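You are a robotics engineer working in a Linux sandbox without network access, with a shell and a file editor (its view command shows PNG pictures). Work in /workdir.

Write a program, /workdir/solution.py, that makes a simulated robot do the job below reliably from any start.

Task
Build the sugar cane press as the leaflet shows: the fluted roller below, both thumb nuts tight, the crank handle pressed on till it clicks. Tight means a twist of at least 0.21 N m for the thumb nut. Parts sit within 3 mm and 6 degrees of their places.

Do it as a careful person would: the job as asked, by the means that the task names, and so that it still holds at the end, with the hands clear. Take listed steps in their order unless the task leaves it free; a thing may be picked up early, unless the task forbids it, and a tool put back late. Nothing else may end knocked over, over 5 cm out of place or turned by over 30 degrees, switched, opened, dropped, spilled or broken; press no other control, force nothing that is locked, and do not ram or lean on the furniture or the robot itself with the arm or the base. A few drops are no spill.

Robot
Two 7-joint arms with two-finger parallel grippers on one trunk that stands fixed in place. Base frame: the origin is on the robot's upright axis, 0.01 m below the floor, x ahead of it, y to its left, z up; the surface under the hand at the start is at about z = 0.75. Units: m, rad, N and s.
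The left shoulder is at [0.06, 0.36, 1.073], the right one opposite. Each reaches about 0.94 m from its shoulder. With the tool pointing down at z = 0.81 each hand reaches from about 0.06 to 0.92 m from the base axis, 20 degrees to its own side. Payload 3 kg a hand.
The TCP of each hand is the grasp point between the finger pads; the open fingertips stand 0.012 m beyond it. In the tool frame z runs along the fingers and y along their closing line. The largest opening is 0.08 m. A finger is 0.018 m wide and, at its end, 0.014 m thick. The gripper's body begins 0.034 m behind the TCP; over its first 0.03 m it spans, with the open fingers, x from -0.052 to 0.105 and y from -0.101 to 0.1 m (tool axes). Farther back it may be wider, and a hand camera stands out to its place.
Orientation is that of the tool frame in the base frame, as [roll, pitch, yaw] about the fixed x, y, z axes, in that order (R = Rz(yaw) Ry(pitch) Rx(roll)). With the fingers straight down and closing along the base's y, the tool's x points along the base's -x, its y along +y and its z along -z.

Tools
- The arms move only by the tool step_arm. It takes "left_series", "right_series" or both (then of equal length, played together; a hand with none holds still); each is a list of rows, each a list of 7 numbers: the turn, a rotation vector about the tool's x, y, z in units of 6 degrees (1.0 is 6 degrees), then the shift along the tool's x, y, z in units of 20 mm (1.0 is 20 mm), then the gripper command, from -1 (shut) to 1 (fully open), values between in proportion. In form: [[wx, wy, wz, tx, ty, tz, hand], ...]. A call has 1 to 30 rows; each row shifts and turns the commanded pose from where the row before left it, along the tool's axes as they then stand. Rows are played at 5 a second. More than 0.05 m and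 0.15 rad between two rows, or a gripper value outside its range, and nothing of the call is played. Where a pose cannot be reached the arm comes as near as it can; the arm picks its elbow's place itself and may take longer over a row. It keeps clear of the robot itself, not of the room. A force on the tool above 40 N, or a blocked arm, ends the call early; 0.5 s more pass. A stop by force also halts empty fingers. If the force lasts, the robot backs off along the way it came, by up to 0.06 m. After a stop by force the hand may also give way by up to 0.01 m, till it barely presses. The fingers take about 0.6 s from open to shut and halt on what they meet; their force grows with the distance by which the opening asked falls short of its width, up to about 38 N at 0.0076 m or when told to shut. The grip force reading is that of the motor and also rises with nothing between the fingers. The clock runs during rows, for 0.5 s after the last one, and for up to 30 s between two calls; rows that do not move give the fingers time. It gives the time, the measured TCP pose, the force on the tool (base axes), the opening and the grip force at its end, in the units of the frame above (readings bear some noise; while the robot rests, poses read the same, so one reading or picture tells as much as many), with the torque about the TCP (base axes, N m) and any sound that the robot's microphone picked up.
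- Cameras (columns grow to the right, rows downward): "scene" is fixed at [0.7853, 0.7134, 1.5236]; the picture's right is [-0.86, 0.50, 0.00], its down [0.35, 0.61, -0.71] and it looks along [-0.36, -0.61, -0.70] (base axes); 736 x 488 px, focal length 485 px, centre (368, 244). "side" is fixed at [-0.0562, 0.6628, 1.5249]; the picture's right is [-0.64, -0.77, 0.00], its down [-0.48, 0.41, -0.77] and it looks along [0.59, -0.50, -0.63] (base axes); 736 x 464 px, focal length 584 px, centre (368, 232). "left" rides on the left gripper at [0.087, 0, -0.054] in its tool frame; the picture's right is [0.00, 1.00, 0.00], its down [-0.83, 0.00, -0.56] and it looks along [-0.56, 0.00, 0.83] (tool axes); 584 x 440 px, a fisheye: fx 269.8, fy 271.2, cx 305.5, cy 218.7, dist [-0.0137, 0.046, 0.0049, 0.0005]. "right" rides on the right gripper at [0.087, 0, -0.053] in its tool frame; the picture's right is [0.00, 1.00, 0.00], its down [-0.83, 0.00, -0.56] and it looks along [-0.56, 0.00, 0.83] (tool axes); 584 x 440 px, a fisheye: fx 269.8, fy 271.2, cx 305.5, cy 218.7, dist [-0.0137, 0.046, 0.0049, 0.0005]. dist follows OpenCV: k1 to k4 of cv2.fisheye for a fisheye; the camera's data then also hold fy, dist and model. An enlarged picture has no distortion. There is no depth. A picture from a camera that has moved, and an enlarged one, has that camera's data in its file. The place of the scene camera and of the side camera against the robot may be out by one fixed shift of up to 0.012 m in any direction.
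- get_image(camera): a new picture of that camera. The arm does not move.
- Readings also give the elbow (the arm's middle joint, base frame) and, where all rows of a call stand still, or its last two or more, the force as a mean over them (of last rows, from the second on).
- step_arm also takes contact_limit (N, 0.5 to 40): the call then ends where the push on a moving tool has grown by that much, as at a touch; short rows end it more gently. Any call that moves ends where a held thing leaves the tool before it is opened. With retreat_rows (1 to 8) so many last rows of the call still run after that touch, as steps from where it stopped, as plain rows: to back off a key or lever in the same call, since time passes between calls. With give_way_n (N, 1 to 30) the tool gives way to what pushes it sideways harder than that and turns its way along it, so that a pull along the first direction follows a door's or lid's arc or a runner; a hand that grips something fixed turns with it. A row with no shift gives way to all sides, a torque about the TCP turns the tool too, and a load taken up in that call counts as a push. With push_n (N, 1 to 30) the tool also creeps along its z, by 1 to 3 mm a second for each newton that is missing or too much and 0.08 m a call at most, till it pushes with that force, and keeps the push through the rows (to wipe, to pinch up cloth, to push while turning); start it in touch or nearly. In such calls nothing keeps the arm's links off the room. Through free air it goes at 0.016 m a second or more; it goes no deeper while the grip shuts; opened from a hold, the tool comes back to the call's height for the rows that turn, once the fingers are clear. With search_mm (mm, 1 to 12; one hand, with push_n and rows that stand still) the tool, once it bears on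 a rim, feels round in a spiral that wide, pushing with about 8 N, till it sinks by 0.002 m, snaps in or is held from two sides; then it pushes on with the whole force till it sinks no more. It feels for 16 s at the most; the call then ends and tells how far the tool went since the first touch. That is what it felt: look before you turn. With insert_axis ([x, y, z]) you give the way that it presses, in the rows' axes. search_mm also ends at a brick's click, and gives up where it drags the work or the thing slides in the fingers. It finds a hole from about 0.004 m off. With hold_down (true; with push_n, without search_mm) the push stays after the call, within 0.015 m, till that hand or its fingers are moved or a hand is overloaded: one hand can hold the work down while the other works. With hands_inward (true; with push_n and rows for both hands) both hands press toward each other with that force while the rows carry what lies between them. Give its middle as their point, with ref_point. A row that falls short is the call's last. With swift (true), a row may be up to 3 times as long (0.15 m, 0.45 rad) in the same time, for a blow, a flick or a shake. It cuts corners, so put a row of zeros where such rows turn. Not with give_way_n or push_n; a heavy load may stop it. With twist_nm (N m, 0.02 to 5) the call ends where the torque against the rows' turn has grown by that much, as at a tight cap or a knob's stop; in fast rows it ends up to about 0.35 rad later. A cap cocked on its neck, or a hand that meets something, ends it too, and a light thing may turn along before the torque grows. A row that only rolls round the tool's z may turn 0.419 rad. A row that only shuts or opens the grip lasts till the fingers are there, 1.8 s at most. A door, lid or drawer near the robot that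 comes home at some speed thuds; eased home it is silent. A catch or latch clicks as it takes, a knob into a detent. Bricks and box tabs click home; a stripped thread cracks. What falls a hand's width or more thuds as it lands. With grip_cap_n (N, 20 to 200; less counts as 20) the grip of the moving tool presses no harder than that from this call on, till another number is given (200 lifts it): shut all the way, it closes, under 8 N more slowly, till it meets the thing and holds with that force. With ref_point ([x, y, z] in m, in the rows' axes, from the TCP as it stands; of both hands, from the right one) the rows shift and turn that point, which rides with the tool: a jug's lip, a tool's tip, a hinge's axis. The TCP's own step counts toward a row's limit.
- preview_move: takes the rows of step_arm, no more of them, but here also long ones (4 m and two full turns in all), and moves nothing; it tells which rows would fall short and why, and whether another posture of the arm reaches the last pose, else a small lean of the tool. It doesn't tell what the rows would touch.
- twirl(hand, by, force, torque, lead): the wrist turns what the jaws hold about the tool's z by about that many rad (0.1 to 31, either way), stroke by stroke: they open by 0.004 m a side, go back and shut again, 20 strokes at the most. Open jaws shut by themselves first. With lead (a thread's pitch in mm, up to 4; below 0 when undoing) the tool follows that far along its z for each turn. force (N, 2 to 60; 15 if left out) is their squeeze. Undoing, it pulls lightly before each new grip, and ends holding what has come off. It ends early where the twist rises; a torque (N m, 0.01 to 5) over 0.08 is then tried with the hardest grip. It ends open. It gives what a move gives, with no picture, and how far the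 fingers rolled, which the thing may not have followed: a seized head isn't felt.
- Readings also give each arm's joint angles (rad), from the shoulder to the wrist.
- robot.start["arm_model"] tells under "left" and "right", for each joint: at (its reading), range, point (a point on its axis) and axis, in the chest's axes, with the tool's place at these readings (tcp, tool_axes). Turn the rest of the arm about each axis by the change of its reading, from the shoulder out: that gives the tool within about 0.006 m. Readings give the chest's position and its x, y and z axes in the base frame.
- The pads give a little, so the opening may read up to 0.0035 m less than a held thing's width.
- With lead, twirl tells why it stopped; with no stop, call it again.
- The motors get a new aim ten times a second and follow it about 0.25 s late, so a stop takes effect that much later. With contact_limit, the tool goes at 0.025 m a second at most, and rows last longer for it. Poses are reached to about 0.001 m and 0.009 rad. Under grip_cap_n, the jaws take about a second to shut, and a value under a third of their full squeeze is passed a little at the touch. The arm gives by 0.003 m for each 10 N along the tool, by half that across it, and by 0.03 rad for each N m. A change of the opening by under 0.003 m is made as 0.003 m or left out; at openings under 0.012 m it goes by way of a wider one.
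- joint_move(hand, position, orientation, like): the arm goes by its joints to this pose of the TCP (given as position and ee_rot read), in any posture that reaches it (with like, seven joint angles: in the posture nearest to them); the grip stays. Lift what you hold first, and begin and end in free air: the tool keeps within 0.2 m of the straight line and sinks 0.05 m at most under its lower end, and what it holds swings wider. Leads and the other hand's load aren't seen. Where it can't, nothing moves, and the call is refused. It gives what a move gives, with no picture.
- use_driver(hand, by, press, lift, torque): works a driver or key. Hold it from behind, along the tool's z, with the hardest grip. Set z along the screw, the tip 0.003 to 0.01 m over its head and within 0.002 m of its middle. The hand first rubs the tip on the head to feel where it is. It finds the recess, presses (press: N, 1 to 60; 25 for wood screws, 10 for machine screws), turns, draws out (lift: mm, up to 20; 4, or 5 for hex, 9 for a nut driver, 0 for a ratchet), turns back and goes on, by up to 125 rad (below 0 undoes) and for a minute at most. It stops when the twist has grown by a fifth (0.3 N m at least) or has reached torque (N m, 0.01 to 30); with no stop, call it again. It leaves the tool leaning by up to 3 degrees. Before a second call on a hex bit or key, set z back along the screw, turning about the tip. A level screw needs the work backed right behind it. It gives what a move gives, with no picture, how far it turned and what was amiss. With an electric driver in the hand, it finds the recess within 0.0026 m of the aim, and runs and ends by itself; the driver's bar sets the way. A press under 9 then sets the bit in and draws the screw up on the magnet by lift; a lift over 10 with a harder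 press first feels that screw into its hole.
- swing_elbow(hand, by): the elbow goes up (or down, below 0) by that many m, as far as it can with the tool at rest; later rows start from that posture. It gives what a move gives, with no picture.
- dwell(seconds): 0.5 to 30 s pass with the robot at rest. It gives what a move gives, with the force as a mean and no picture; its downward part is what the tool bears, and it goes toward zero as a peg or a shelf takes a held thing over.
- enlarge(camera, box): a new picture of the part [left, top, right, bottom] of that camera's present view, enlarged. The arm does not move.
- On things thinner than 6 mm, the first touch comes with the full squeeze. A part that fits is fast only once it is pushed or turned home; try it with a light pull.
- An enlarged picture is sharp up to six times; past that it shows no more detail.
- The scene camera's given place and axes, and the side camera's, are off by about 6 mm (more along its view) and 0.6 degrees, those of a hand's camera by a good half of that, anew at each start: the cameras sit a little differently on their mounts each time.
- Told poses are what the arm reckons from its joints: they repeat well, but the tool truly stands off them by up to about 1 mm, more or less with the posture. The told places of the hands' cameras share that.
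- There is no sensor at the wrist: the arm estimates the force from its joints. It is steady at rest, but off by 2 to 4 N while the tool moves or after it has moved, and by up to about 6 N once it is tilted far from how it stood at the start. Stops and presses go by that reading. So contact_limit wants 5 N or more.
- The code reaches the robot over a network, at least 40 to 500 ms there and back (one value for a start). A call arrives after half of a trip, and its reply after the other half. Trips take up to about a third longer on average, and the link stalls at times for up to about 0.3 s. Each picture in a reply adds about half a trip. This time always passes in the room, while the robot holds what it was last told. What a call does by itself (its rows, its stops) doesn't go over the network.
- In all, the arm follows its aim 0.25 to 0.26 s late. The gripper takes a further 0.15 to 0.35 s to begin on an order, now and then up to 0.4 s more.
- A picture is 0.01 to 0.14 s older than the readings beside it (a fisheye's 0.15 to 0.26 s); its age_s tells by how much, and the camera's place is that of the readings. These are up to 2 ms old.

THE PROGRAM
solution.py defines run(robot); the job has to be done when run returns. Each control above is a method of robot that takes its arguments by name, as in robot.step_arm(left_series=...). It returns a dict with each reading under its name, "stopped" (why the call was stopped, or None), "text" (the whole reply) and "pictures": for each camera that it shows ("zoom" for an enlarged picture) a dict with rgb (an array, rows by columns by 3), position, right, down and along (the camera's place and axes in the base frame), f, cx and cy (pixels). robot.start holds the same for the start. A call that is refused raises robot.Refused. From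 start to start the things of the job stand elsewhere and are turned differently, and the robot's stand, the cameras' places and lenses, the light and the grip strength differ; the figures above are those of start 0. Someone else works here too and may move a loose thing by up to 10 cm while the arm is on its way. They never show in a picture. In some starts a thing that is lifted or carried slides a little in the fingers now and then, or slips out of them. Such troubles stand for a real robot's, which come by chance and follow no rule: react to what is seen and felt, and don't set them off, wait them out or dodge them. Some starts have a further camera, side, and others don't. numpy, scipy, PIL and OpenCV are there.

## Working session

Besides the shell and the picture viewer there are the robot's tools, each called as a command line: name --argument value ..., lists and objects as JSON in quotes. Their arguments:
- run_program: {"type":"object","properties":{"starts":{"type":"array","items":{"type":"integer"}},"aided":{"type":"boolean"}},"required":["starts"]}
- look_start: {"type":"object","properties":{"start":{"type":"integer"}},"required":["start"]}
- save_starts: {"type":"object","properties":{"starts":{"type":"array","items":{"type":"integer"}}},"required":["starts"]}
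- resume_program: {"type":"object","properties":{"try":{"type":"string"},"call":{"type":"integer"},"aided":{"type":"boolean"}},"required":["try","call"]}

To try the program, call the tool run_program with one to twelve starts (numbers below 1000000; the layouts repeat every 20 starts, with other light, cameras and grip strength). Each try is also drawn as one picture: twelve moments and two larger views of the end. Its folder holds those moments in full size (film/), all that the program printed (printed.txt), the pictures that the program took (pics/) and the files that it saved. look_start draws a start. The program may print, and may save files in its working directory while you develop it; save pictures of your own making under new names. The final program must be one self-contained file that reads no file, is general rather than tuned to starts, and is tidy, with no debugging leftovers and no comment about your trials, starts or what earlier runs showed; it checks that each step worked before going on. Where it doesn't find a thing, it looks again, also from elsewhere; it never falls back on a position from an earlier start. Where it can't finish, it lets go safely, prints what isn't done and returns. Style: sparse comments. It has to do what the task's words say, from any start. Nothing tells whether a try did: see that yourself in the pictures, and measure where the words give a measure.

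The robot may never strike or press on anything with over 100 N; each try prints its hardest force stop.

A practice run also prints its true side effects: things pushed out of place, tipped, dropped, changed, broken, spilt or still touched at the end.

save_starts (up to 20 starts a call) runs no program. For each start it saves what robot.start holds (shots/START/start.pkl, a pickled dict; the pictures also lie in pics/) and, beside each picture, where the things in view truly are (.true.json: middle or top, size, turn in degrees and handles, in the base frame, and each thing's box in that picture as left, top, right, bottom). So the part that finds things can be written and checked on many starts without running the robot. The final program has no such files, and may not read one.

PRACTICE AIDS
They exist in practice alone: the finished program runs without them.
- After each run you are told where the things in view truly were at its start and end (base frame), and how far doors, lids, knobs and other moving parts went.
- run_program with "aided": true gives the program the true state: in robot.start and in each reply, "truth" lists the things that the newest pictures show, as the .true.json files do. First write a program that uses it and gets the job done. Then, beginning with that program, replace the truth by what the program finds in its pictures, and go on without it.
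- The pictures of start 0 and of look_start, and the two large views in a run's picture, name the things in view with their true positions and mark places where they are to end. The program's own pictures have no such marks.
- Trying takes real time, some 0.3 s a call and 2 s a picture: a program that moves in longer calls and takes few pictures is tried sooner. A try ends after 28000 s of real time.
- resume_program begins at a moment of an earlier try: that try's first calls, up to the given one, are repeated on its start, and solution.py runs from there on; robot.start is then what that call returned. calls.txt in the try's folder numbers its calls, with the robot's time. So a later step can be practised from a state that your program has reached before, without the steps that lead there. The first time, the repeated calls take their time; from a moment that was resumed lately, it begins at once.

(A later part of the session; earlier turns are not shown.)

```bash
cd /workdir && cat src/c_vision.py
```

```text
# ---------------------------------------------------------------- seeing

def edge_field(lab, blur):
    """Per pixel, the direction of the colour edge as (cos, sin) of twice its angle, scaled by its clarity."""
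    gx, gy = cv2.Scharr(lab, -1, 1, 0) / 32, cv2.Scharr(lab, -1, 0, 1) / 32
    xx, yy, xy = (cv2.GaussianBlur(dot(a, b), (0, 0), blur) for a, b in ((gx, gx), (gy, gy), (gx, gy)))
    return np.dstack([xx - yy, 2 * xy]) / (xx + yy + 1.6 ** 2)[..., None]


def sample(image, pixels, how=cv2.INTER_LINEAR):
    pixels = pixels.astype(np.float32)
    return cv2.remap(image, pixels[..., 0], pixels[..., 1], how)


def grid(**axes):
    """All nudges over the given (half range, step) of x, y, z, rx, ry, rz."""
    spans = [axes.get(name, (0, 1)) for name in ("x", "y", "z", "rx", "ry", "rz")]
    values = [np.arange(-round(half / step), round(half / step) + 1) * step for half, step in spans]
    return np.stack(np.meshgrid(*values), -1).reshape(-1, 6).astype(float)


def plane(xs, ys, z):
    return np.stack(np.meshgrid(xs, ys, z), -1)[:, :, 0]


def in_axes(turn):
    return np.kron(np.eye(2), turn)


class View:
    """An undistorted picture; mount is the camera's offset from its told place, shared by all its views."""

    def __init__(self, picture, mount, hand):
        u, _, v = np.linalg.svd(np.c_[picture["right"], picture["down"], picture["along"]])
        self.told, self.mount, self.hand = pose(picture["position"], u @ v), mount, hand
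        self.f, self.centre = picture["f"], np.array([picture["cx"], picture["cy"]]) - 0.5
        lab = cv2.cvtColor(np.asarray(picture["rgb"], np.float32) / 255, cv2.COLOR_RGB2Lab)
        self.lab = cv2.GaussianBlur(lab, (0, 0), 0.7)
        self.size = np.array(lab.shape[1::-1])
        self.fields = {}
        self.picture, self.call = picture, DEV["calls"]  #dev

    @property
    def T(self):
        return self.told @ pose(self.mount[:3], spin(self.mount[3:]))

    def project(self, points):
        local = carry(inv(self.T), points)
        return local[..., :2] / np.maximum(local[..., 2:], 1e-3) * self.f + self.centre

    def shows(self, points):
        pixels = self.project(points)
        return ((pixels > 3) & (pixels < self.size - 4)).all(-1)

    def sees(self, points, screens):
        """Which points are in the picture and hidden neither by the screens nor by the hand."""
        seen = self.shows(points)
        for screen in [*screens, self.hand]:
            to_screen = inv(screen.T)
            seen[seen] = ~screen.model.hides(carry(to_screen, points[seen]), carry(to_screen, self.T[:3, 3]))
        return seen

    def unexplained(self, things):
        """A mask without the edges of the things."""
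        mask = np.ones(self.lab.shape[:2], np.float32)
        for thing in things:
            for u, v in Outline(thing.model, thing.T, self, most=9000).placed(thing.T)[1].round().astype(int):
                mask[v - 1:v + 2, u - 1:u + 2] = 0
        return mask

    def pixel_size(self, point):
        return max(carry(inv(self.T), point)[2], 0.03) / self.f

    def along_sight(self, point, steps):
        """The nudges with their rise turned into the line of sight."""
        sight = point - self.T[:3, 3]
        return steps + steps[:, 2:3] * np.r_[sight[:2] / sight[2], 0, 0, 0, 0]

    def field(self, level):
        if level not in self.fields:
            lab = self.lab
            for _ in range(level):
                lab = cv2.pyrDown(lab)
            self.fields[level] = edge_field(lab / np.float32(1.25 ** level), 0.7)
        return self.fields[level]

    def nearest_edges(self, pixels, normals, reach):
        """Signed distance along each normal to the likeliest edge, and that edge's clarity."""
        steps = np.arange(-np.ceil(reach) - 1, np.ceil(reach) + 1.01, 0.5)
        line = pixels[:, None] + steps[:, None] * normals[:, None]
        beside = (normals[:, ::-1] * [1.5, -1.5])[:, None]
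        colours = sum(sample(self.lab, line + k * beside, cv2.INTER_CUBIC) for k in (-1, 0, 1)) / 3
        slope, steps = np.linalg.norm(colours[:, 2:] - colours[:, :-2], axis=2), steps[2:-2]
        before, here, after = slope[:, :-2], slope[:, 1:-1], slope[:, 2:]
        merit = ((here > before) & (here >= after)) * here ** 0.7 * np.exp(-0.5 * (steps / (0.6 * reach)) ** 2)
        best = np.arange(len(pixels)), merit.argmax(1)
        a, b, c = before[best], here[best], after[best]
        distance = steps[best[1]] + 0.5 * np.clip(0.5 * (a - c) / (a - 2 * b + c - 1e-9), -1, 1)
        return distance, np.clip((b - 0.8) / 2.2, 0, 1) * (merit[best] > 0)


class Outline:
    """The edge points of a model that one view can show."""

    def __init__(self, model, T, view, screens=(), most=700):
        self.view, eye = view, view.T[:3, 3]
        index, points, rim = model.outline(carry(inv(T), eye))
        keep = view.sees(carry(T, points), screens)
        sight = unit(carry(inv(T), eye) - points)
        length = np.linalg.norm(np.cross(model.tangent[index], sight), axis=1)
        keep = np.flatnonzero(keep & (length > 0.15))
        keep = keep[::len(keep) // most + 1]
        self.points, self.tangents = points[keep], model.tangent[index[keep]]
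        self.weights = np.where(rim[keep], 1, 0.4) * length[keep]
        self.pixel = view.pixel_size(carry(T, self.points.mean(0) if len(keep) else model.middle))

    def level(self, size):
        """How often the picture has to be halved for pixels of this size."""
        return int(np.clip(np.round(np.log2(size / self.pixel)), 0, 4))

    def placed(self, T):
        points = carry(T, self.points)
        pixels = self.view.project(points)
        along = unit(self.view.project(carry(T, self.points + 1e-4 * self.tangents)) - pixels)
        return points, pixels, along[:, ::-1] * [-1, 1]


def outlines(model, T, views, screens=(), most=700):
    found = [Outline(model, T, view, screens, most) for view in views]
    return [outline for outline in found if len(outline.points) >= 15]


def sweep(model, T, views, steps, grain, screens=(), pivot=None):
    """The best of many trial nudges of T about the pivot; grain is how far apart they lie."""
    pivot = carry(T, model.middle) if pivot is None else pivot
    turns, total = spin(steps[:, 3:]), np.zeros(len(steps))
    for outline in outlines(model, T, views, screens, 250):
        points, _, n = outline.placed(T)
        level = outline.level(grain / 2)
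        pixels = outline.view.project((points - pivot) @ turns.transpose(0, 2, 1) + pivot + steps[:, None, :3])
        wanted = np.c_[n[:, 0] ** 2 - n[:, 1] ** 2, 2 * n[:, 0] * n[:, 1]]
        total += dot(sample(outline.view.field(level), pixels / 2 ** level), wanted) @ outline.weights
    best = np.argmax(total - 1e-6 * np.abs(steps).sum(1))
    return pose(pivot + steps[best, :3], turns[best]) @ pose(-pivot) @ T


def fit(model, T, views, spread, reach, screens=(), axes=np.eye(3), expected=None):
    """Pulls the model onto the edges within reach. Gives its pose, the share of edges met and their information."""
    expected = T if expected is None else expected
    prior = in_axes(axes) @ np.diag(1 / np.square(spread)) @ in_axes(axes).T
    for k, scale in enumerate((1, 0.8, 0.6, 0.45, 0.3, 0.2, 0, 0)):
        if k in (0, 3):
            seen = outlines(model, T, views, screens)
        information, pull, met, count = np.zeros((6, 6)), np.zeros(6), 0.0, 1e-9
        for outline in seen:
            view = outline.view
            window = max(2.5, max(reach * scale, 2 * model.rough) / outline.pixel)
            points, pixels, normals = outline.placed(T)
            miss, clarity = view.nearest_edges(pixels, normals, window)
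            slope = np.stack([dot(view.project(points + 1e-6 * e) - pixels, normals) for e in np.eye(3)], 1) / 1e-6
            rows = np.c_[slope, np.cross(points - T[:3, 3], slope)]
            weight = outline.weights * clarity / (1 + (2.5 * miss / window) ** 2) ** 2 / (0.5 * window) ** 2
            information += rows.T @ (rows * weight[:, None])
            pull += rows.T @ (weight * miss)
            if scale == 0:
                level = outline.level(model.rough)
                field = sample(view.field(level), (pixels + miss[:, None] * normals)[None] / 2 ** level)[0]
                wanted = np.c_[normals[:, 0] ** 2 - normals[:, 1] ** 2, 2 * normals[:, 0] * normals[:, 1]]
                met += outline.weights @ (clarity * (np.abs(miss) < 0.6 * window) * (dot(unit(field), wanted) > 0.75))
                count += outline.weights.sum()
        T = nudged(T, np.linalg.solve(information + prior, pull + prior @ offset(T, expected)))
    return T, met / count, information


ON_TABLE = np.array([0.02, 0.02, 0.0004, 0.002, 0.002, 0.3])
STANDING = np.array([0.005, 0.005, 0.002, 0.0005, 0.0005, 0.1])
GRIPPED = np.array([0.001, 0.001, 0.001, 0.005, 0.01, 0.01])
ANCHORED = np.array([0.002, 0.002, 0.001, 0.001, 0.001, 0.002])
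RESTING = np.array([0.002, 0.002, 0.00005, 0.002, 0.002, 0.02])
GUIDED = np.array([0.0002, 0.0002, 0.003, 0.005, 0.005, 0.005])
HINGED = np.array([0.001, 0.002, 0.001, 0.002, 0.1, 0.002])
LOOSE = np.array([0.01, 0.01, 0.01, 0.02, 0.02, 0.1])


class Chart:
    """Edges of several views, drawn on level planes over the table, for finding shapes anywhere on it."""
    CELL, BINS = 1.5 * MM, 12

    def __init__(self, views, table, screens=(), known=()):
        self.table, self.sheets, self.layers = table, [], {}
        fine = self.CELL / 2
        for view in views:
            eye = view.T[:3, 3]
            rays = np.c_[(np.array(SIGNS).clip(0) * view.size - view.centre) / view.f, np.ones(4)] @ view.T[:3, :3].T
            corners = eye[:2] + np.clip(rays[:, :2] / np.maximum(-rays[:, 2:], 0.05), -1.1, 1.1) * (eye[2] - table)
            origin = corners.min(0)
            xs, ys = (np.arange(a, b + 8 * fine, fine) for a, b in zip(origin, corners.max(0)))
            pixels = np.array([view.project(plane(xs, [y], table))[0] for y in ys], np.float32)
            field = cv2.pyrDown(edge_field(sample(view.lab, pixels), 1.0) * sample(view.unexplained(known), pixels)[..., None])
            points = plane(xs[2::4], ys[2::4], table)
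            slant = np.linalg.norm((points - eye)[..., :2], axis=2) / (eye[2] - table)
            valid = cv2.erode(view.sees(points, screens).astype(np.uint8), None)
            weight = cv2.resize((valid / (0.15 + slant ** 2)).astype(np.float32), field.shape[1::-1])
            self.sheets.append((np.dstack([field * weight[..., None], weight]), origin, eye))
        self.origin = np.min([origin for _, origin, _ in self.sheets], 0)
        far = np.max([origin + np.array(sheet.shape[1::-1]) * self.CELL for sheet, origin, _ in self.sheets], 0)
        self.size = tuple(int(n) for n in (far - self.origin) / self.CELL)

    def layer(self, level):
        """For each edge direction, how well it is met at level * 4 mm over the table."""
        if level not in self.layers:
            total = 0
            for sheet, origin, eye in self.sheets:
                scale = 1 - level * 4 * MM / (eye[2] - self.table)
                corner = (eye[:2] + (origin - eye[:2]) * scale - self.origin) / self.CELL
                total = total + cv2.warpAffine(sheet, np.c_[np.eye(2) * scale, corner], self.size)
            field = total[..., :2] / (total[..., 2:] + 1e-3)
            angles = np.arange(self.BINS, dtype=np.float32) * np.float32(2 * np.pi / self.BINS)
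            self.layers[level] = [np.maximum(100 * (field[..., 0] * np.cos(a) + field[..., 1] * np.sin(a)), -40)
                                  .astype(np.int8) for a in angles]
        return self.layers[level]

    def candidates(self, model, face, period, count):
        """The likeliest places of a model that lies on the given face."""
        face = shift(*-carry(face, model.middle)[:2]) @ face
        index, points, rim = model.outline(carry(inv(face), [0.002, 0.003, 5.0]))
        points, tangents = carry(face, points), model.tangent[index] @ face[:3, :3].T
        keep = np.flatnonzero(rim & (np.abs(tangents[:, 2]) < 0.9))
        angles = np.arctan2(tangents[keep, 1], tangents[keep, 0]) + np.pi / 2
        rarity = np.cumsum((np.cos(2 * (angles[:, None] - angles)) > 0.5).sum(1) ** -0.6)
        chosen = np.searchsorted(rarity, (np.arange(64) + 0.5) / 64 * rarity[-1])
        points, angles = points[keep[chosen]], angles[chosen]
        radius = np.hypot(*points[:, :2].T).max()
        pad, (width, height) = int(radius / self.CELL) + 2, self.size
        yaws = np.linspace(0, period, int(np.ceil(period / min(9 * DEG, 2.6 * self.CELL / radius))), endpoint=False)
        best, turn = np.full((height, width), -9999, np.int16), np.zeros((height, width), np.int16)
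        layers = [self.layer(round(z / (4 * MM))) for z in points[:, 2]]
        for k, yaw in enumerate(yaws):
            total = np.zeros((height + 2 * pad, width + 2 * pad), np.int16)
            cells = pad - np.round(carry(rz(yaw), points)[:, :2] / self.CELL).astype(int)
            bins = np.round((angles + yaw) * self.BINS / np.pi).astype(int) % self.BINS
            for (u, v), b, layer in zip(cells, bins, layers):
                total[v:v + height, u:u + width] += layer[b]
            total = total[pad:-pad, pad:-pad]
            np.copyto(turn, k, where=total > best)
            np.maximum(best, total, out=best)
        found = []
        for _ in range(count):
            v, u = np.unravel_index(best.argmax(), best.shape)
            T = shift(*(self.origin + np.array([u, v]) * self.CELL), self.table) @ rz(yaws[turn[v, u]]) @ face
            found.append(Thing(model, T, score=best[v, u] / 6400))
            cv2.circle(best, (int(u), int(v)), 10, -9999, -1)
        return found


def best_views(model, T, views, screens, share=0.55):
    points = carry(T, model.point[::len(model.point) // 40])
    shares = np.array([view.sees(points, screens).mean() for view in views])
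    distances = [np.linalg.norm(view.T[:3, 3] - T[:3, 3]) for view in views]
    return [views[k] for k in np.argsort(distances - shares)[:3] if shares[k] > share]


def find_frame(views, table):
    """The press frame in any of the views, or None; the table's height need only be roughly known."""
    found = []
    for view in views:
        for guess in Chart([view], table).candidates(FRAME, UPRIGHT, np.pi, 3):
            for S in HALF_TURN:
                steps = grid(x=(0.008, 0.002), y=(0.008, 0.002), z=(0.03, 0.01), rz=(3 * DEG, 1.5 * DEG))
                trial = sweep(FRAME, guess.T @ S, [view], view.along_sight(guess.T[:3, 3], steps), 0.003)
                trial, score, _ = fit(FRAME, trial, [view], LOOSE, 0.004)
                found.append(Thing(FRAME, trial, score=score * view.shows(carry(trial, FRAME.point[::9])).mean()))
    best = max(found, key=lambda thing: thing.score)
    return best if best.score > 0.4 else None


def calibrate(frame, views, mount):
    """Sets the camera's mount from views of the frame. Gives the frame's pose, or None if they don't agree."""
    sightings = []
    for view in views:
        steps = grid(x=(0.02, 0.002), y=(0.02, 0.002), z=(0.016, 0.008)) @ in_axes(view.T[:3, :3]).T
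        T, score, information = fit(FRAME, sweep(FRAME, frame, [view], steps, 0.003), [view], LOOSE, 0.004)
        T, score, information = fit(FRAME, T, [view], LOOSE, 0.002)
        if score > 0.35:
            doubt = np.linalg.inv(information) * 4 + np.diag(np.square([3e-4] * 3 + [1e-3] * 3))
            sightings.append((view.told, inv(view.T) @ T, np.linalg.cholesky(np.linalg.inv(doubt)).T))
    if len(sightings) < 3:
        return None

    def misfit(x):
        camera = pose(x[:3], spin(x[3:6]))
        errors = [weight @ offset(nudged(frame, x[6:]), told @ camera @ seen) for told, seen, weight in sightings]
        return np.concatenate(errors + [x[:3] / 0.005, x[3:6] / 0.008])

    solution = least_squares(misfit, np.zeros(12), loss="soft_l1", f_scale=2.0, x_scale=MM)
    if np.median(np.abs(solution.fun)) > 2:
        return None
    mount[:] = solution.x[:6]
    return nudged(frame, solution.x[6:])


def find_leaflet(views, frame):
    """The leaflet behind the frame, by how much whiter it is just inside its rim than just outside."""
    def rim(inset):
        foot = [(-96 + inset, y, max(1.8 * inset, 0)) for y in range(-200, 201, 20)]
        sides = [(-96 + 0.562 * z, a * (210 - inset), z) for z in range(10, 200, 12) for a in (1, -1)]
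        return np.array(foot + sides) * MM

    T = frame @ shift(x=0.3)
    whiteness = [view.lab[..., 0] - np.hypot(view.lab[..., 1], view.lab[..., 2]) for view in views]
    for steps, inset in ((grid(x=(0.1, 0.005), y=(0.15, 0.15), rz=(25 * DEG, 2 * DEG)), 5),
                         (grid(y=(0.3, 0.004)), 5),
                         (grid(x=(0.008, MM), y=(0.006, 0.002), rz=(2 * DEG, 0.4 * DEG)), 2)):
        trials = np.array([T @ nudged(np.eye(4), step) for step in steps])
        inner, outer = (rim(d) @ trials[:, :3, :3].transpose(0, 2, 1) + trials[:, None, :3, 3] for d in (inset, -inset))
        total = sum(((sample(white, view.project(inner)) - sample(white, view.project(outer))).clip(-15, 15)
                     * view.shows(inner) * view.shows(outer)).sum(1) for view, white in zip(views, whiteness))
        T = trials[total.argmax()]
    return Thing(LEAFLET, T)


def likeness(kind, T, views, screens, usual=False, spread=ON_TABLE):
    """A part fitted near T, scored also by what tells it from its look-alikes."""
    T, score, _ = fit(kind.model, T, views, spread, 0.003, screens)

    def seen(model, at, front):
        return fit(model, at, views, ON_TABLE / 20, 0.002, [*screens, Thing(front, T)])[1]

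    if kind is FLUTED:
        score += 0.6 * (min(seen(LONG_END, T, SMOOTH.model), 0.4) - 0.3)
    elif kind is SMOOTH:
        score -= 0.6 * (min(max(seen(LONG_END, T @ S, SMOOTH.model) for S in HALF_TURN), 0.4) - 0.1)
    elif kind is PLATE and usual:
        score = min(score + 0.1, (score + 2 * seen(PLATE_REST, T, PLATE.model)) / 3)
    return Thing(kind.model, T, kind, score, usual)


def on_bench_top(frame, point):
    place = carry(inv(frame), point)[:2]
    return (BENCH_TOP[0] < place).all() and (place < BENCH_TOP[1]).all()


def find_parts(views, frame, screens):
    """The parts that lie around the frame in their usual way, the clearest first."""
    chart, claims, found = Chart(views, frame[2, 3], screens), [], []
    steps = grid(x=(0.003, 0.0015), y=(0.003, 0.0015), rz=(6 * DEG, 2 * DEG))
    for kind in ORDER:
        model, (lying, period) = kind.model, kind.faces[0]
        for guess in chart.candidates(model, shift(z=kind.raised) @ lying, period, 7):
            near, heart = best_views(model, guess.T, views, screens), carry(guess.T, model.heart)
            for S in HALF_TURN[:1 + (period > 4)] if near and on_bench_top(frame, heart) else ():
                T = sweep(model, pose(heart) @ S @ pose(-heart) @ guess.T, near, steps, 0.002, screens)
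                claims.append(likeness(kind, T, near, screens, usual=True))
    for claim in sorted(claims, key=lambda claim: (0.45 - claim.score) * claim.model.radius ** 0.5):
        if claim.score > 0.5 and not any(claim.overlaps(other) for other in found + screens):
            found.append(claim)
    return sorted(found, key=lambda part: -part.score)


def home_in(kind, T, view, views, screens):
    """The best fit of a part that one view shows at about T, though nearer or leaning more or less."""
    model = kind.model
    steps = grid(x=(0.003, 0.0015), y=(0.003, 0.0015), z=(0.021, 0.003), rz=(4 * DEG, 4 * DEG)) + [0, 0, 0.009, 0, 0, 0]
    T = sweep(model, T, views, view.along_sight(carry(T, model.heart), steps), 0.003, screens)
    scatter = np.random.default_rng(0).normal(size=(6, 900, 6)) * np.linspace(0, 1, 900)[:, None] ** 0.3
    lean = min(0.008 / model.radius, 12 * DEG)
    for k, steps in enumerate(scatter * [0.002, 0.002, 0.005, lean, lean, 0.3 * lean]):
        T = sweep(model, T, views, steps * 0.8 ** k, 0.004 * 0.8 ** k, screens)
    ways = [likeness(kind, T @ S, views, screens, spread=LOOSE) for S in HALF_TURN[:1 + (kind is FLUTED)]]
    return max(ways, key=lambda part: part.score)


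def turn_over(kind, place, views, screens):
    """The best fit of a part at about this place on any of its faces, favoured a little over leaning ones."""
    model, found = kind.model, []
    steps = grid(x=(0.006, 0.002), y=(0.006, 0.002), z=(0.008, 0.004), rz=(12 * DEG, 6 * DEG))
    for face, period in kind.faces:
        for yaw in np.arange(0, period - 0.01, 30 * DEG):
            T = pose(place) @ rz(yaw) @ pose(turn=face[:3, :3]) @ pose(-model.middle)
            found.append(likeness(kind, sweep(model, T, views, steps, 0.002, screens), views, screens, spread=STANDING))
    best = max(found, key=lambda part: part.score)
    best.score += 0.03
    return best


def find_tumbled(kind, views, frame, things, lifts):
    """Likely parts of this kind in any pose, with their lowest points about lifts above the table."""
    model, found = kind.model, []
    lean = np.arcsin(min(0.34, 0.02 / model.radius))
    turns = [UPRIGHT] + [about(k * lean) for about in (rx, ry) for k in (1, -1, 2, -2)]
    guesses = [[] for _ in kind.faces]
    for view, lift in itertools.product(views, lifts):
        chart = Chart([view], frame[2, 3] + lift, [thing for thing in things if thing.model is LEAFLET], things)
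        for (alike, (face, period)), turn in itertools.product(zip(guesses, kind.faces), turns):
            places = chart.candidates(model, model.standing(turn @ face), max(period, np.pi / 2), 2)
            alike += [(guess, view) for guess in places if on_bench_top(frame, guess.middle)]
    for alike in guesses:
        tried = []
        for guess, view in sorted(alike, key=lambda pair: -pair[0].score):
            if len(tried) < 24 / len(guesses) and sum(np.linalg.norm(guess.middle - place) < 0.04 for place in tried) < 4:
                tried.append(guess.middle)
                found.append(home_in(kind, guess.T, view, best_views(model, guess.T, views, things, 0.3), things))

    def possible(part):
        solid = [thing for thing in things if thing.model is not ROLLER_REST]
        return part.bottom > frame[2, 3] - 4 * MM and not any(part.cuts(thing, 3 * MM) for thing in solid)

    found, tried = sorted(filter(possible, found), key=lambda part: -part.score), []
    for part in found if model.radius < 0.04 else ():
        if len(tried) < 3 and part.score > 0.3 and not any(map(part.overlaps, tried)):
            tried.append(turn_over(kind, part.middle, best_views(model, part.T, views, things, 0.3), things))
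    return found + list(filter(possible, tried))
```

```bash
cd /workdir && cat src/d_arm.py
```

```text
# ---------------------------------------------------------------- an arm

class Setback(Exception):
    """A step that didn't work and may be tried again; lost is a part that isn't where it was thought to be."""

    def __init__(self, message, lost=None):
        super().__init__(message)
        self.lost = lost


class Arm:
    def __init__(self, robot, name, state):
        self.robot, self.name, self.state = robot, name, state
        self.sign = 1 if name == "right" else -1
        self.opening = 0.08
        self.mount, self.frame = np.zeros(6), None
        self.lens = robot.start["pictures"][name]
        axes = np.c_[self.lens["right"], self.lens["down"], self.lens["along"]]
        self.camera = inv(self.T) @ pose(self.lens["position"], axes)
        model = robot.start["arm_model"][name]
        chest = pose(robot.start["chest position"], np.array(robot.start["chest axes"]).T)
        self.rest, self.limits = np.array(model["at"]), np.array(model["range"]).T
        self.pivots, self.axes = carry(chest, model["point"]), unit(np.array(model["axis"]) @ chest[:3, :3].T)
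        self.rest_tool = chest @ pose(model["tcp"], np.array(model["tool_axes"]).T)

    def read(self, key):
        return np.array(self.state[f"{self.name}_{key}"], float)

    @property
    def T(self):
        return pose(self.read("position"), Rotation.from_euler("xyz", self.read("ee_rot")).as_matrix())

    @property
    def width(self):
        return float(self.read("width"))

    @property
    def force(self):
        return self.read("mean force" if f"{self.name}_mean force" in self.state else "wrist_force")

    def call(self, control, **arguments):
        try:
            reply = getattr(self.robot, control)(**arguments)
        except self.robot.Refused as refusal:
            raise Setback(f"{control} was refused: {refusal}") from None
        if f"{self.name}_position" in reply:
            self.state.clear()
            self.state.update(reply)
        return reply

    def azimuth(self, point):
        return np.arctan2(point[1] - self.pivots[0, 1], point[0] - self.pivots[0, 0])

    def split(self, T):
        """A tool pose as place, lean from straight down, and yaw counted within the wrist's range."""
        axis = np.cross([0, 0, -1], T[:3, 2])
        lean = unit(axis) * np.arctan2(np.linalg.norm(axis), -T[2, 2])
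        middle = self.azimuth(T[:3, 3]) - self.sign * self.limits[:, 6].mean()
        yaw = heading(spin(-lean) @ T[:3, :3] @ DOWN[:3, :3])
        return np.r_[T[:3, 3], lean, middle + (yaw - middle + np.pi) % (2 * np.pi) - np.pi]

    @staticmethod
    def join(x):
        return pose(x[:3], spin(x[3:6])) @ rz(x[6]) @ DOWN

    def chain(self, angles):
        turn, place = np.tile(np.eye(3), (len(angles), 1, 1)), np.zeros((len(angles), 3))
        pivots, axes = [], []
        for pivot, axis, change in zip(self.pivots, self.axes, (angles - self.rest).T):
            pivots.append(turn @ pivot + place)
            axes.append(turn @ axis)
            turn = turn @ spin(change[:, None] * axis)
            place = pivots[-1] - turn @ pivot
        return np.stack(pivots, 1), np.stack(axes, 1), turn @ self.rest_tool[:3, 3] + place, turn @ self.rest_tool[:3, :3]

    def postures(self, poses):
        """For each tool pose: joint angles, their strain (infinite out of reach) and points along the forearm."""
        poses = np.array(poses)
        angles = np.tile([0, 0.3, 0, 1.9, 0, 1.0, 0], (len(poses), 1))
        angles[:, 0] = [self.sign * self.azimuth(T[:3, 3]) for T in poses]
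        angles[:, 6] = angles[:, 0] - [self.sign * self.split(T)[6] for T in poses]
        low, high = self.limits[0] + [0.1, 0.1, 0.1, 0.44, 0.1, 0.1, 0.1], self.limits[1] - 0.06
        ease = np.array([1, 1, 0.3, 1, 1, 1, 1])
        for _ in range(40):
            pivots, axes, tcp, turn = self.chain(angles)
            error = np.c_[poses[:, :3, 3] - tcp, 0.3 * spin_of(poses[:, :3, :3] @ turn.transpose(0, 2, 1))]
            J = np.concatenate([np.cross(axes, tcp[:, None] - pivots), 0.3 * axes], 2) * ease[:, None]
            step = (J @ np.linalg.solve(J.transpose(0, 2, 1) @ J + 2e-4 * np.eye(6), error[..., None]))[..., 0] * ease
            angles = np.clip(angles + step / np.maximum(1, np.abs(step).max(1, keepdims=True) / 0.3), low, high)
        room = np.minimum(angles - low, high - angles)
        strain = (np.maximum(0, 1 - room / 0.3) ** 2).sum(1) + 3 * np.maximum(0, 0.5 - angles[:, 5])
        strain[np.linalg.norm(error, axis=1) > 0.002] = np.inf
        forearm = np.stack([unit(pivots[:, 3] - pivots[:, 5]), self.sign * axes[:, 5]], 1)
        return angles, strain, pivots[:, 5:6] + FOREARM @ forearm

    def course(self, goals, stride, turn, start=None, eased=True):
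        """Poses, one to a row, along straight legs through the goals."""
        corners = np.array([self.split(T) for T in [self.T if start is None else start, *goals]])
        poses = []
        for a, b in zip(corners, corners[1:]):
            leg = b - a
            if abs(leg[6]) > 2 * np.pi - 0.4:
                leg[6] -= 2 * np.pi * np.sign(leg[6])
            length = max(np.linalg.norm(leg[:3]) / stride, (np.linalg.norm(leg[3:6]) + abs(leg[6])) / turn, 1e-6)
            pace = np.ones(int(np.ceil(length)))
            if eased and stride * length > 0.012:
                pace = np.r_[0.35, pace, 0.35]
            poses += [self.join(a + t * leg) for t in np.cumsum(pace) / pace.sum()]
        return poses

    def rows(self, poses):
        steps = [inv(A) @ B for A, B in zip([self.T, *poses], poses)]
        hand = float(np.clip(self.opening / 0.04 - 1, -1, 1))
        return [[*map(float, spin_of(S[:3, :3]) / (6 * DEG)), *map(float, S[:3, 3] / 0.02), hand] for S in steps]

    def reaches(self, goals):
        rows = self.rows(self.course(goals, 0.3, 1.3, eased=False))
        try:
            return "fall short" not in self.call("preview_move", **{self.name + "_series": rows[:30]})["text"]
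        except Setback:
            return False

    def play(self, poses, pause=0, **options):
        rows = self.rows(poses + poses[-1:] * pause)
        for k in range(0, len(rows), 30):
            reply = self.call("step_arm", **{self.name + "_series": rows[k:k + 30]}, **options)
            if reply["stopped"]:
                break
        return reply

    def move(self, *goals, stride=0.04, eased=True):
        stopped = self.play(self.course(goals, stride, 0.14, eased=eased), pause=1)["stopped"]
        distance, angle = apart(self.T, goals[-1])
        if stopped or distance > 0.008 or angle > 0.04:
            raise Setback(f"the {self.name} hand didn't arrive ({stopped or 'out of reach'})")

    def rise(self, height):
        if self.T[2, 3] < height - MM:
            self.move(shift(z=height - self.T[2, 3]) @ self.T)

    def swing(self, goal):
        """Goes to the goal through free air, into the arm's usual posture."""
        try:
            self.call("joint_move", hand=self.name, position=goal[:3, 3].tolist(), like=self.postures([goal])[0][0].tolist(),
                      orientation=Rotation.from_matrix(goal[:3, :3]).as_euler("xyz").tolist())
        except Setback:
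            self.move(goal)

    def feel(self, goal, limit):
        """Goes slowly toward the goal. Tells whether a touch stopped it."""
        return bool(self.play(self.course([goal], 0.004, 0.03, eased=False), contact_limit=limit)["stopped"])

    def grip(self, opening, **options):
        self.opening = opening
        self.play([self.T], pause=2, **options)

    def settle(self, goal, marks, tolerance, axis=(0, 0, 1)):
        """Brings the marks (tool axes) to where the goal has them, across the axis; a wiggle frees stuck joints."""
        if np.greater(apart(self.T, goal), (0.012, 0.07)).any():
            self.feel(goal, 9)
        for k in range(24):
            miss = carry(goal, marks) - carry(self.T, marks)
            along = miss @ axis
            across = np.linalg.norm(miss - np.outer(along, axis), axis=1).max()
            if across < tolerance * (1 + k / 16) and abs(along.mean()) < MM:
                if k > 5: note("  settle tries", k, round(across / MM, 2))  #dev
                return
            step = offset(self.T, goal) / min(k + 1, 3)
            wiggle = np.r_[3 * MM * (np.array(axis) + np.cross(axis, [np.cos(2.4 * k), np.sin(2.4 * k), np.sin(2.4 * k)])),
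                           0, 0, 0.02 * (-1) ** k]
            if self.play([nudged(self.T, step + t * wiggle) for t in (1, 0.6, 0.25, 0)])["stopped"]:
                raise Setback("the hand was stopped while lining up")

    def aim(self, target, distance, yaw, slant, off_axis=15 * DEG):
        """The tool pose whose camera sees the target from this distance and slant, clear of the fingers."""
        pitch = np.arctan2(-self.camera[0, 2], self.camera[2, 2]) - slant - off_axis
        turn = (rz(yaw) @ ry(pitch) @ DOWN)[:3, :3]
        eye = target - distance * carry(rz(yaw), [np.sin(slant), 0, -np.cos(slant)])
        return pose(eye - turn @ self.camera[:3, 3], turn)

    def view(self, points=None, margin=0.0):
        """An enlarged picture that takes in the points, or else all that lies clear of the fingers."""
        low, high = np.array([-0.62, -0.95]), np.array([0.62, 0.29])
        if points is not None:
            local = carry(inv(self.T @ self.camera @ pose(self.mount[:3], spin(self.mount[3:]))), points)
            depth = np.maximum(local[:, 2:], 0.03)
            low = np.clip(((local[:, :2] - margin) / depth).min(0), -1.0, 0.7)
            high = np.clip(((local[:, :2] + margin) / depth).max(0), low + 0.1, 1.0)
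            spare = np.maximum(0.36 - (high - low), 0) / 2
            low, high = low - spare, high + spare
        corners = np.array([low, [high[0], low[1]], [low[0], high[1]], high])
        radius = np.linalg.norm(corners, axis=1, keepdims=True)
        if self.lens.get("model") == "fisheye":
            angle = np.arctan(radius)
            radius = angle * (1 + sum(k * angle ** (2 * n + 2) for n, k in enumerate(self.lens["dist"])))
        u, v = (unit(corners) * radius * self.lens["f"] + [self.lens["cx"], self.lens["cy"]]).T
        height, width = self.lens["rgb"].shape[:2]
        edges = np.clip([max(u[0], u[2]), max(v[0], v[1]), min(u[1], u[3]), min(v[2], v[3])], 0, [width, height] * 2)
        picture = self.call("enlarge", camera=self.name, box=[int(round(e)) for e in edges])["pictures"]["zoom"]
        return View(picture, self.mount, hand_screen(self.T, self.width))
```

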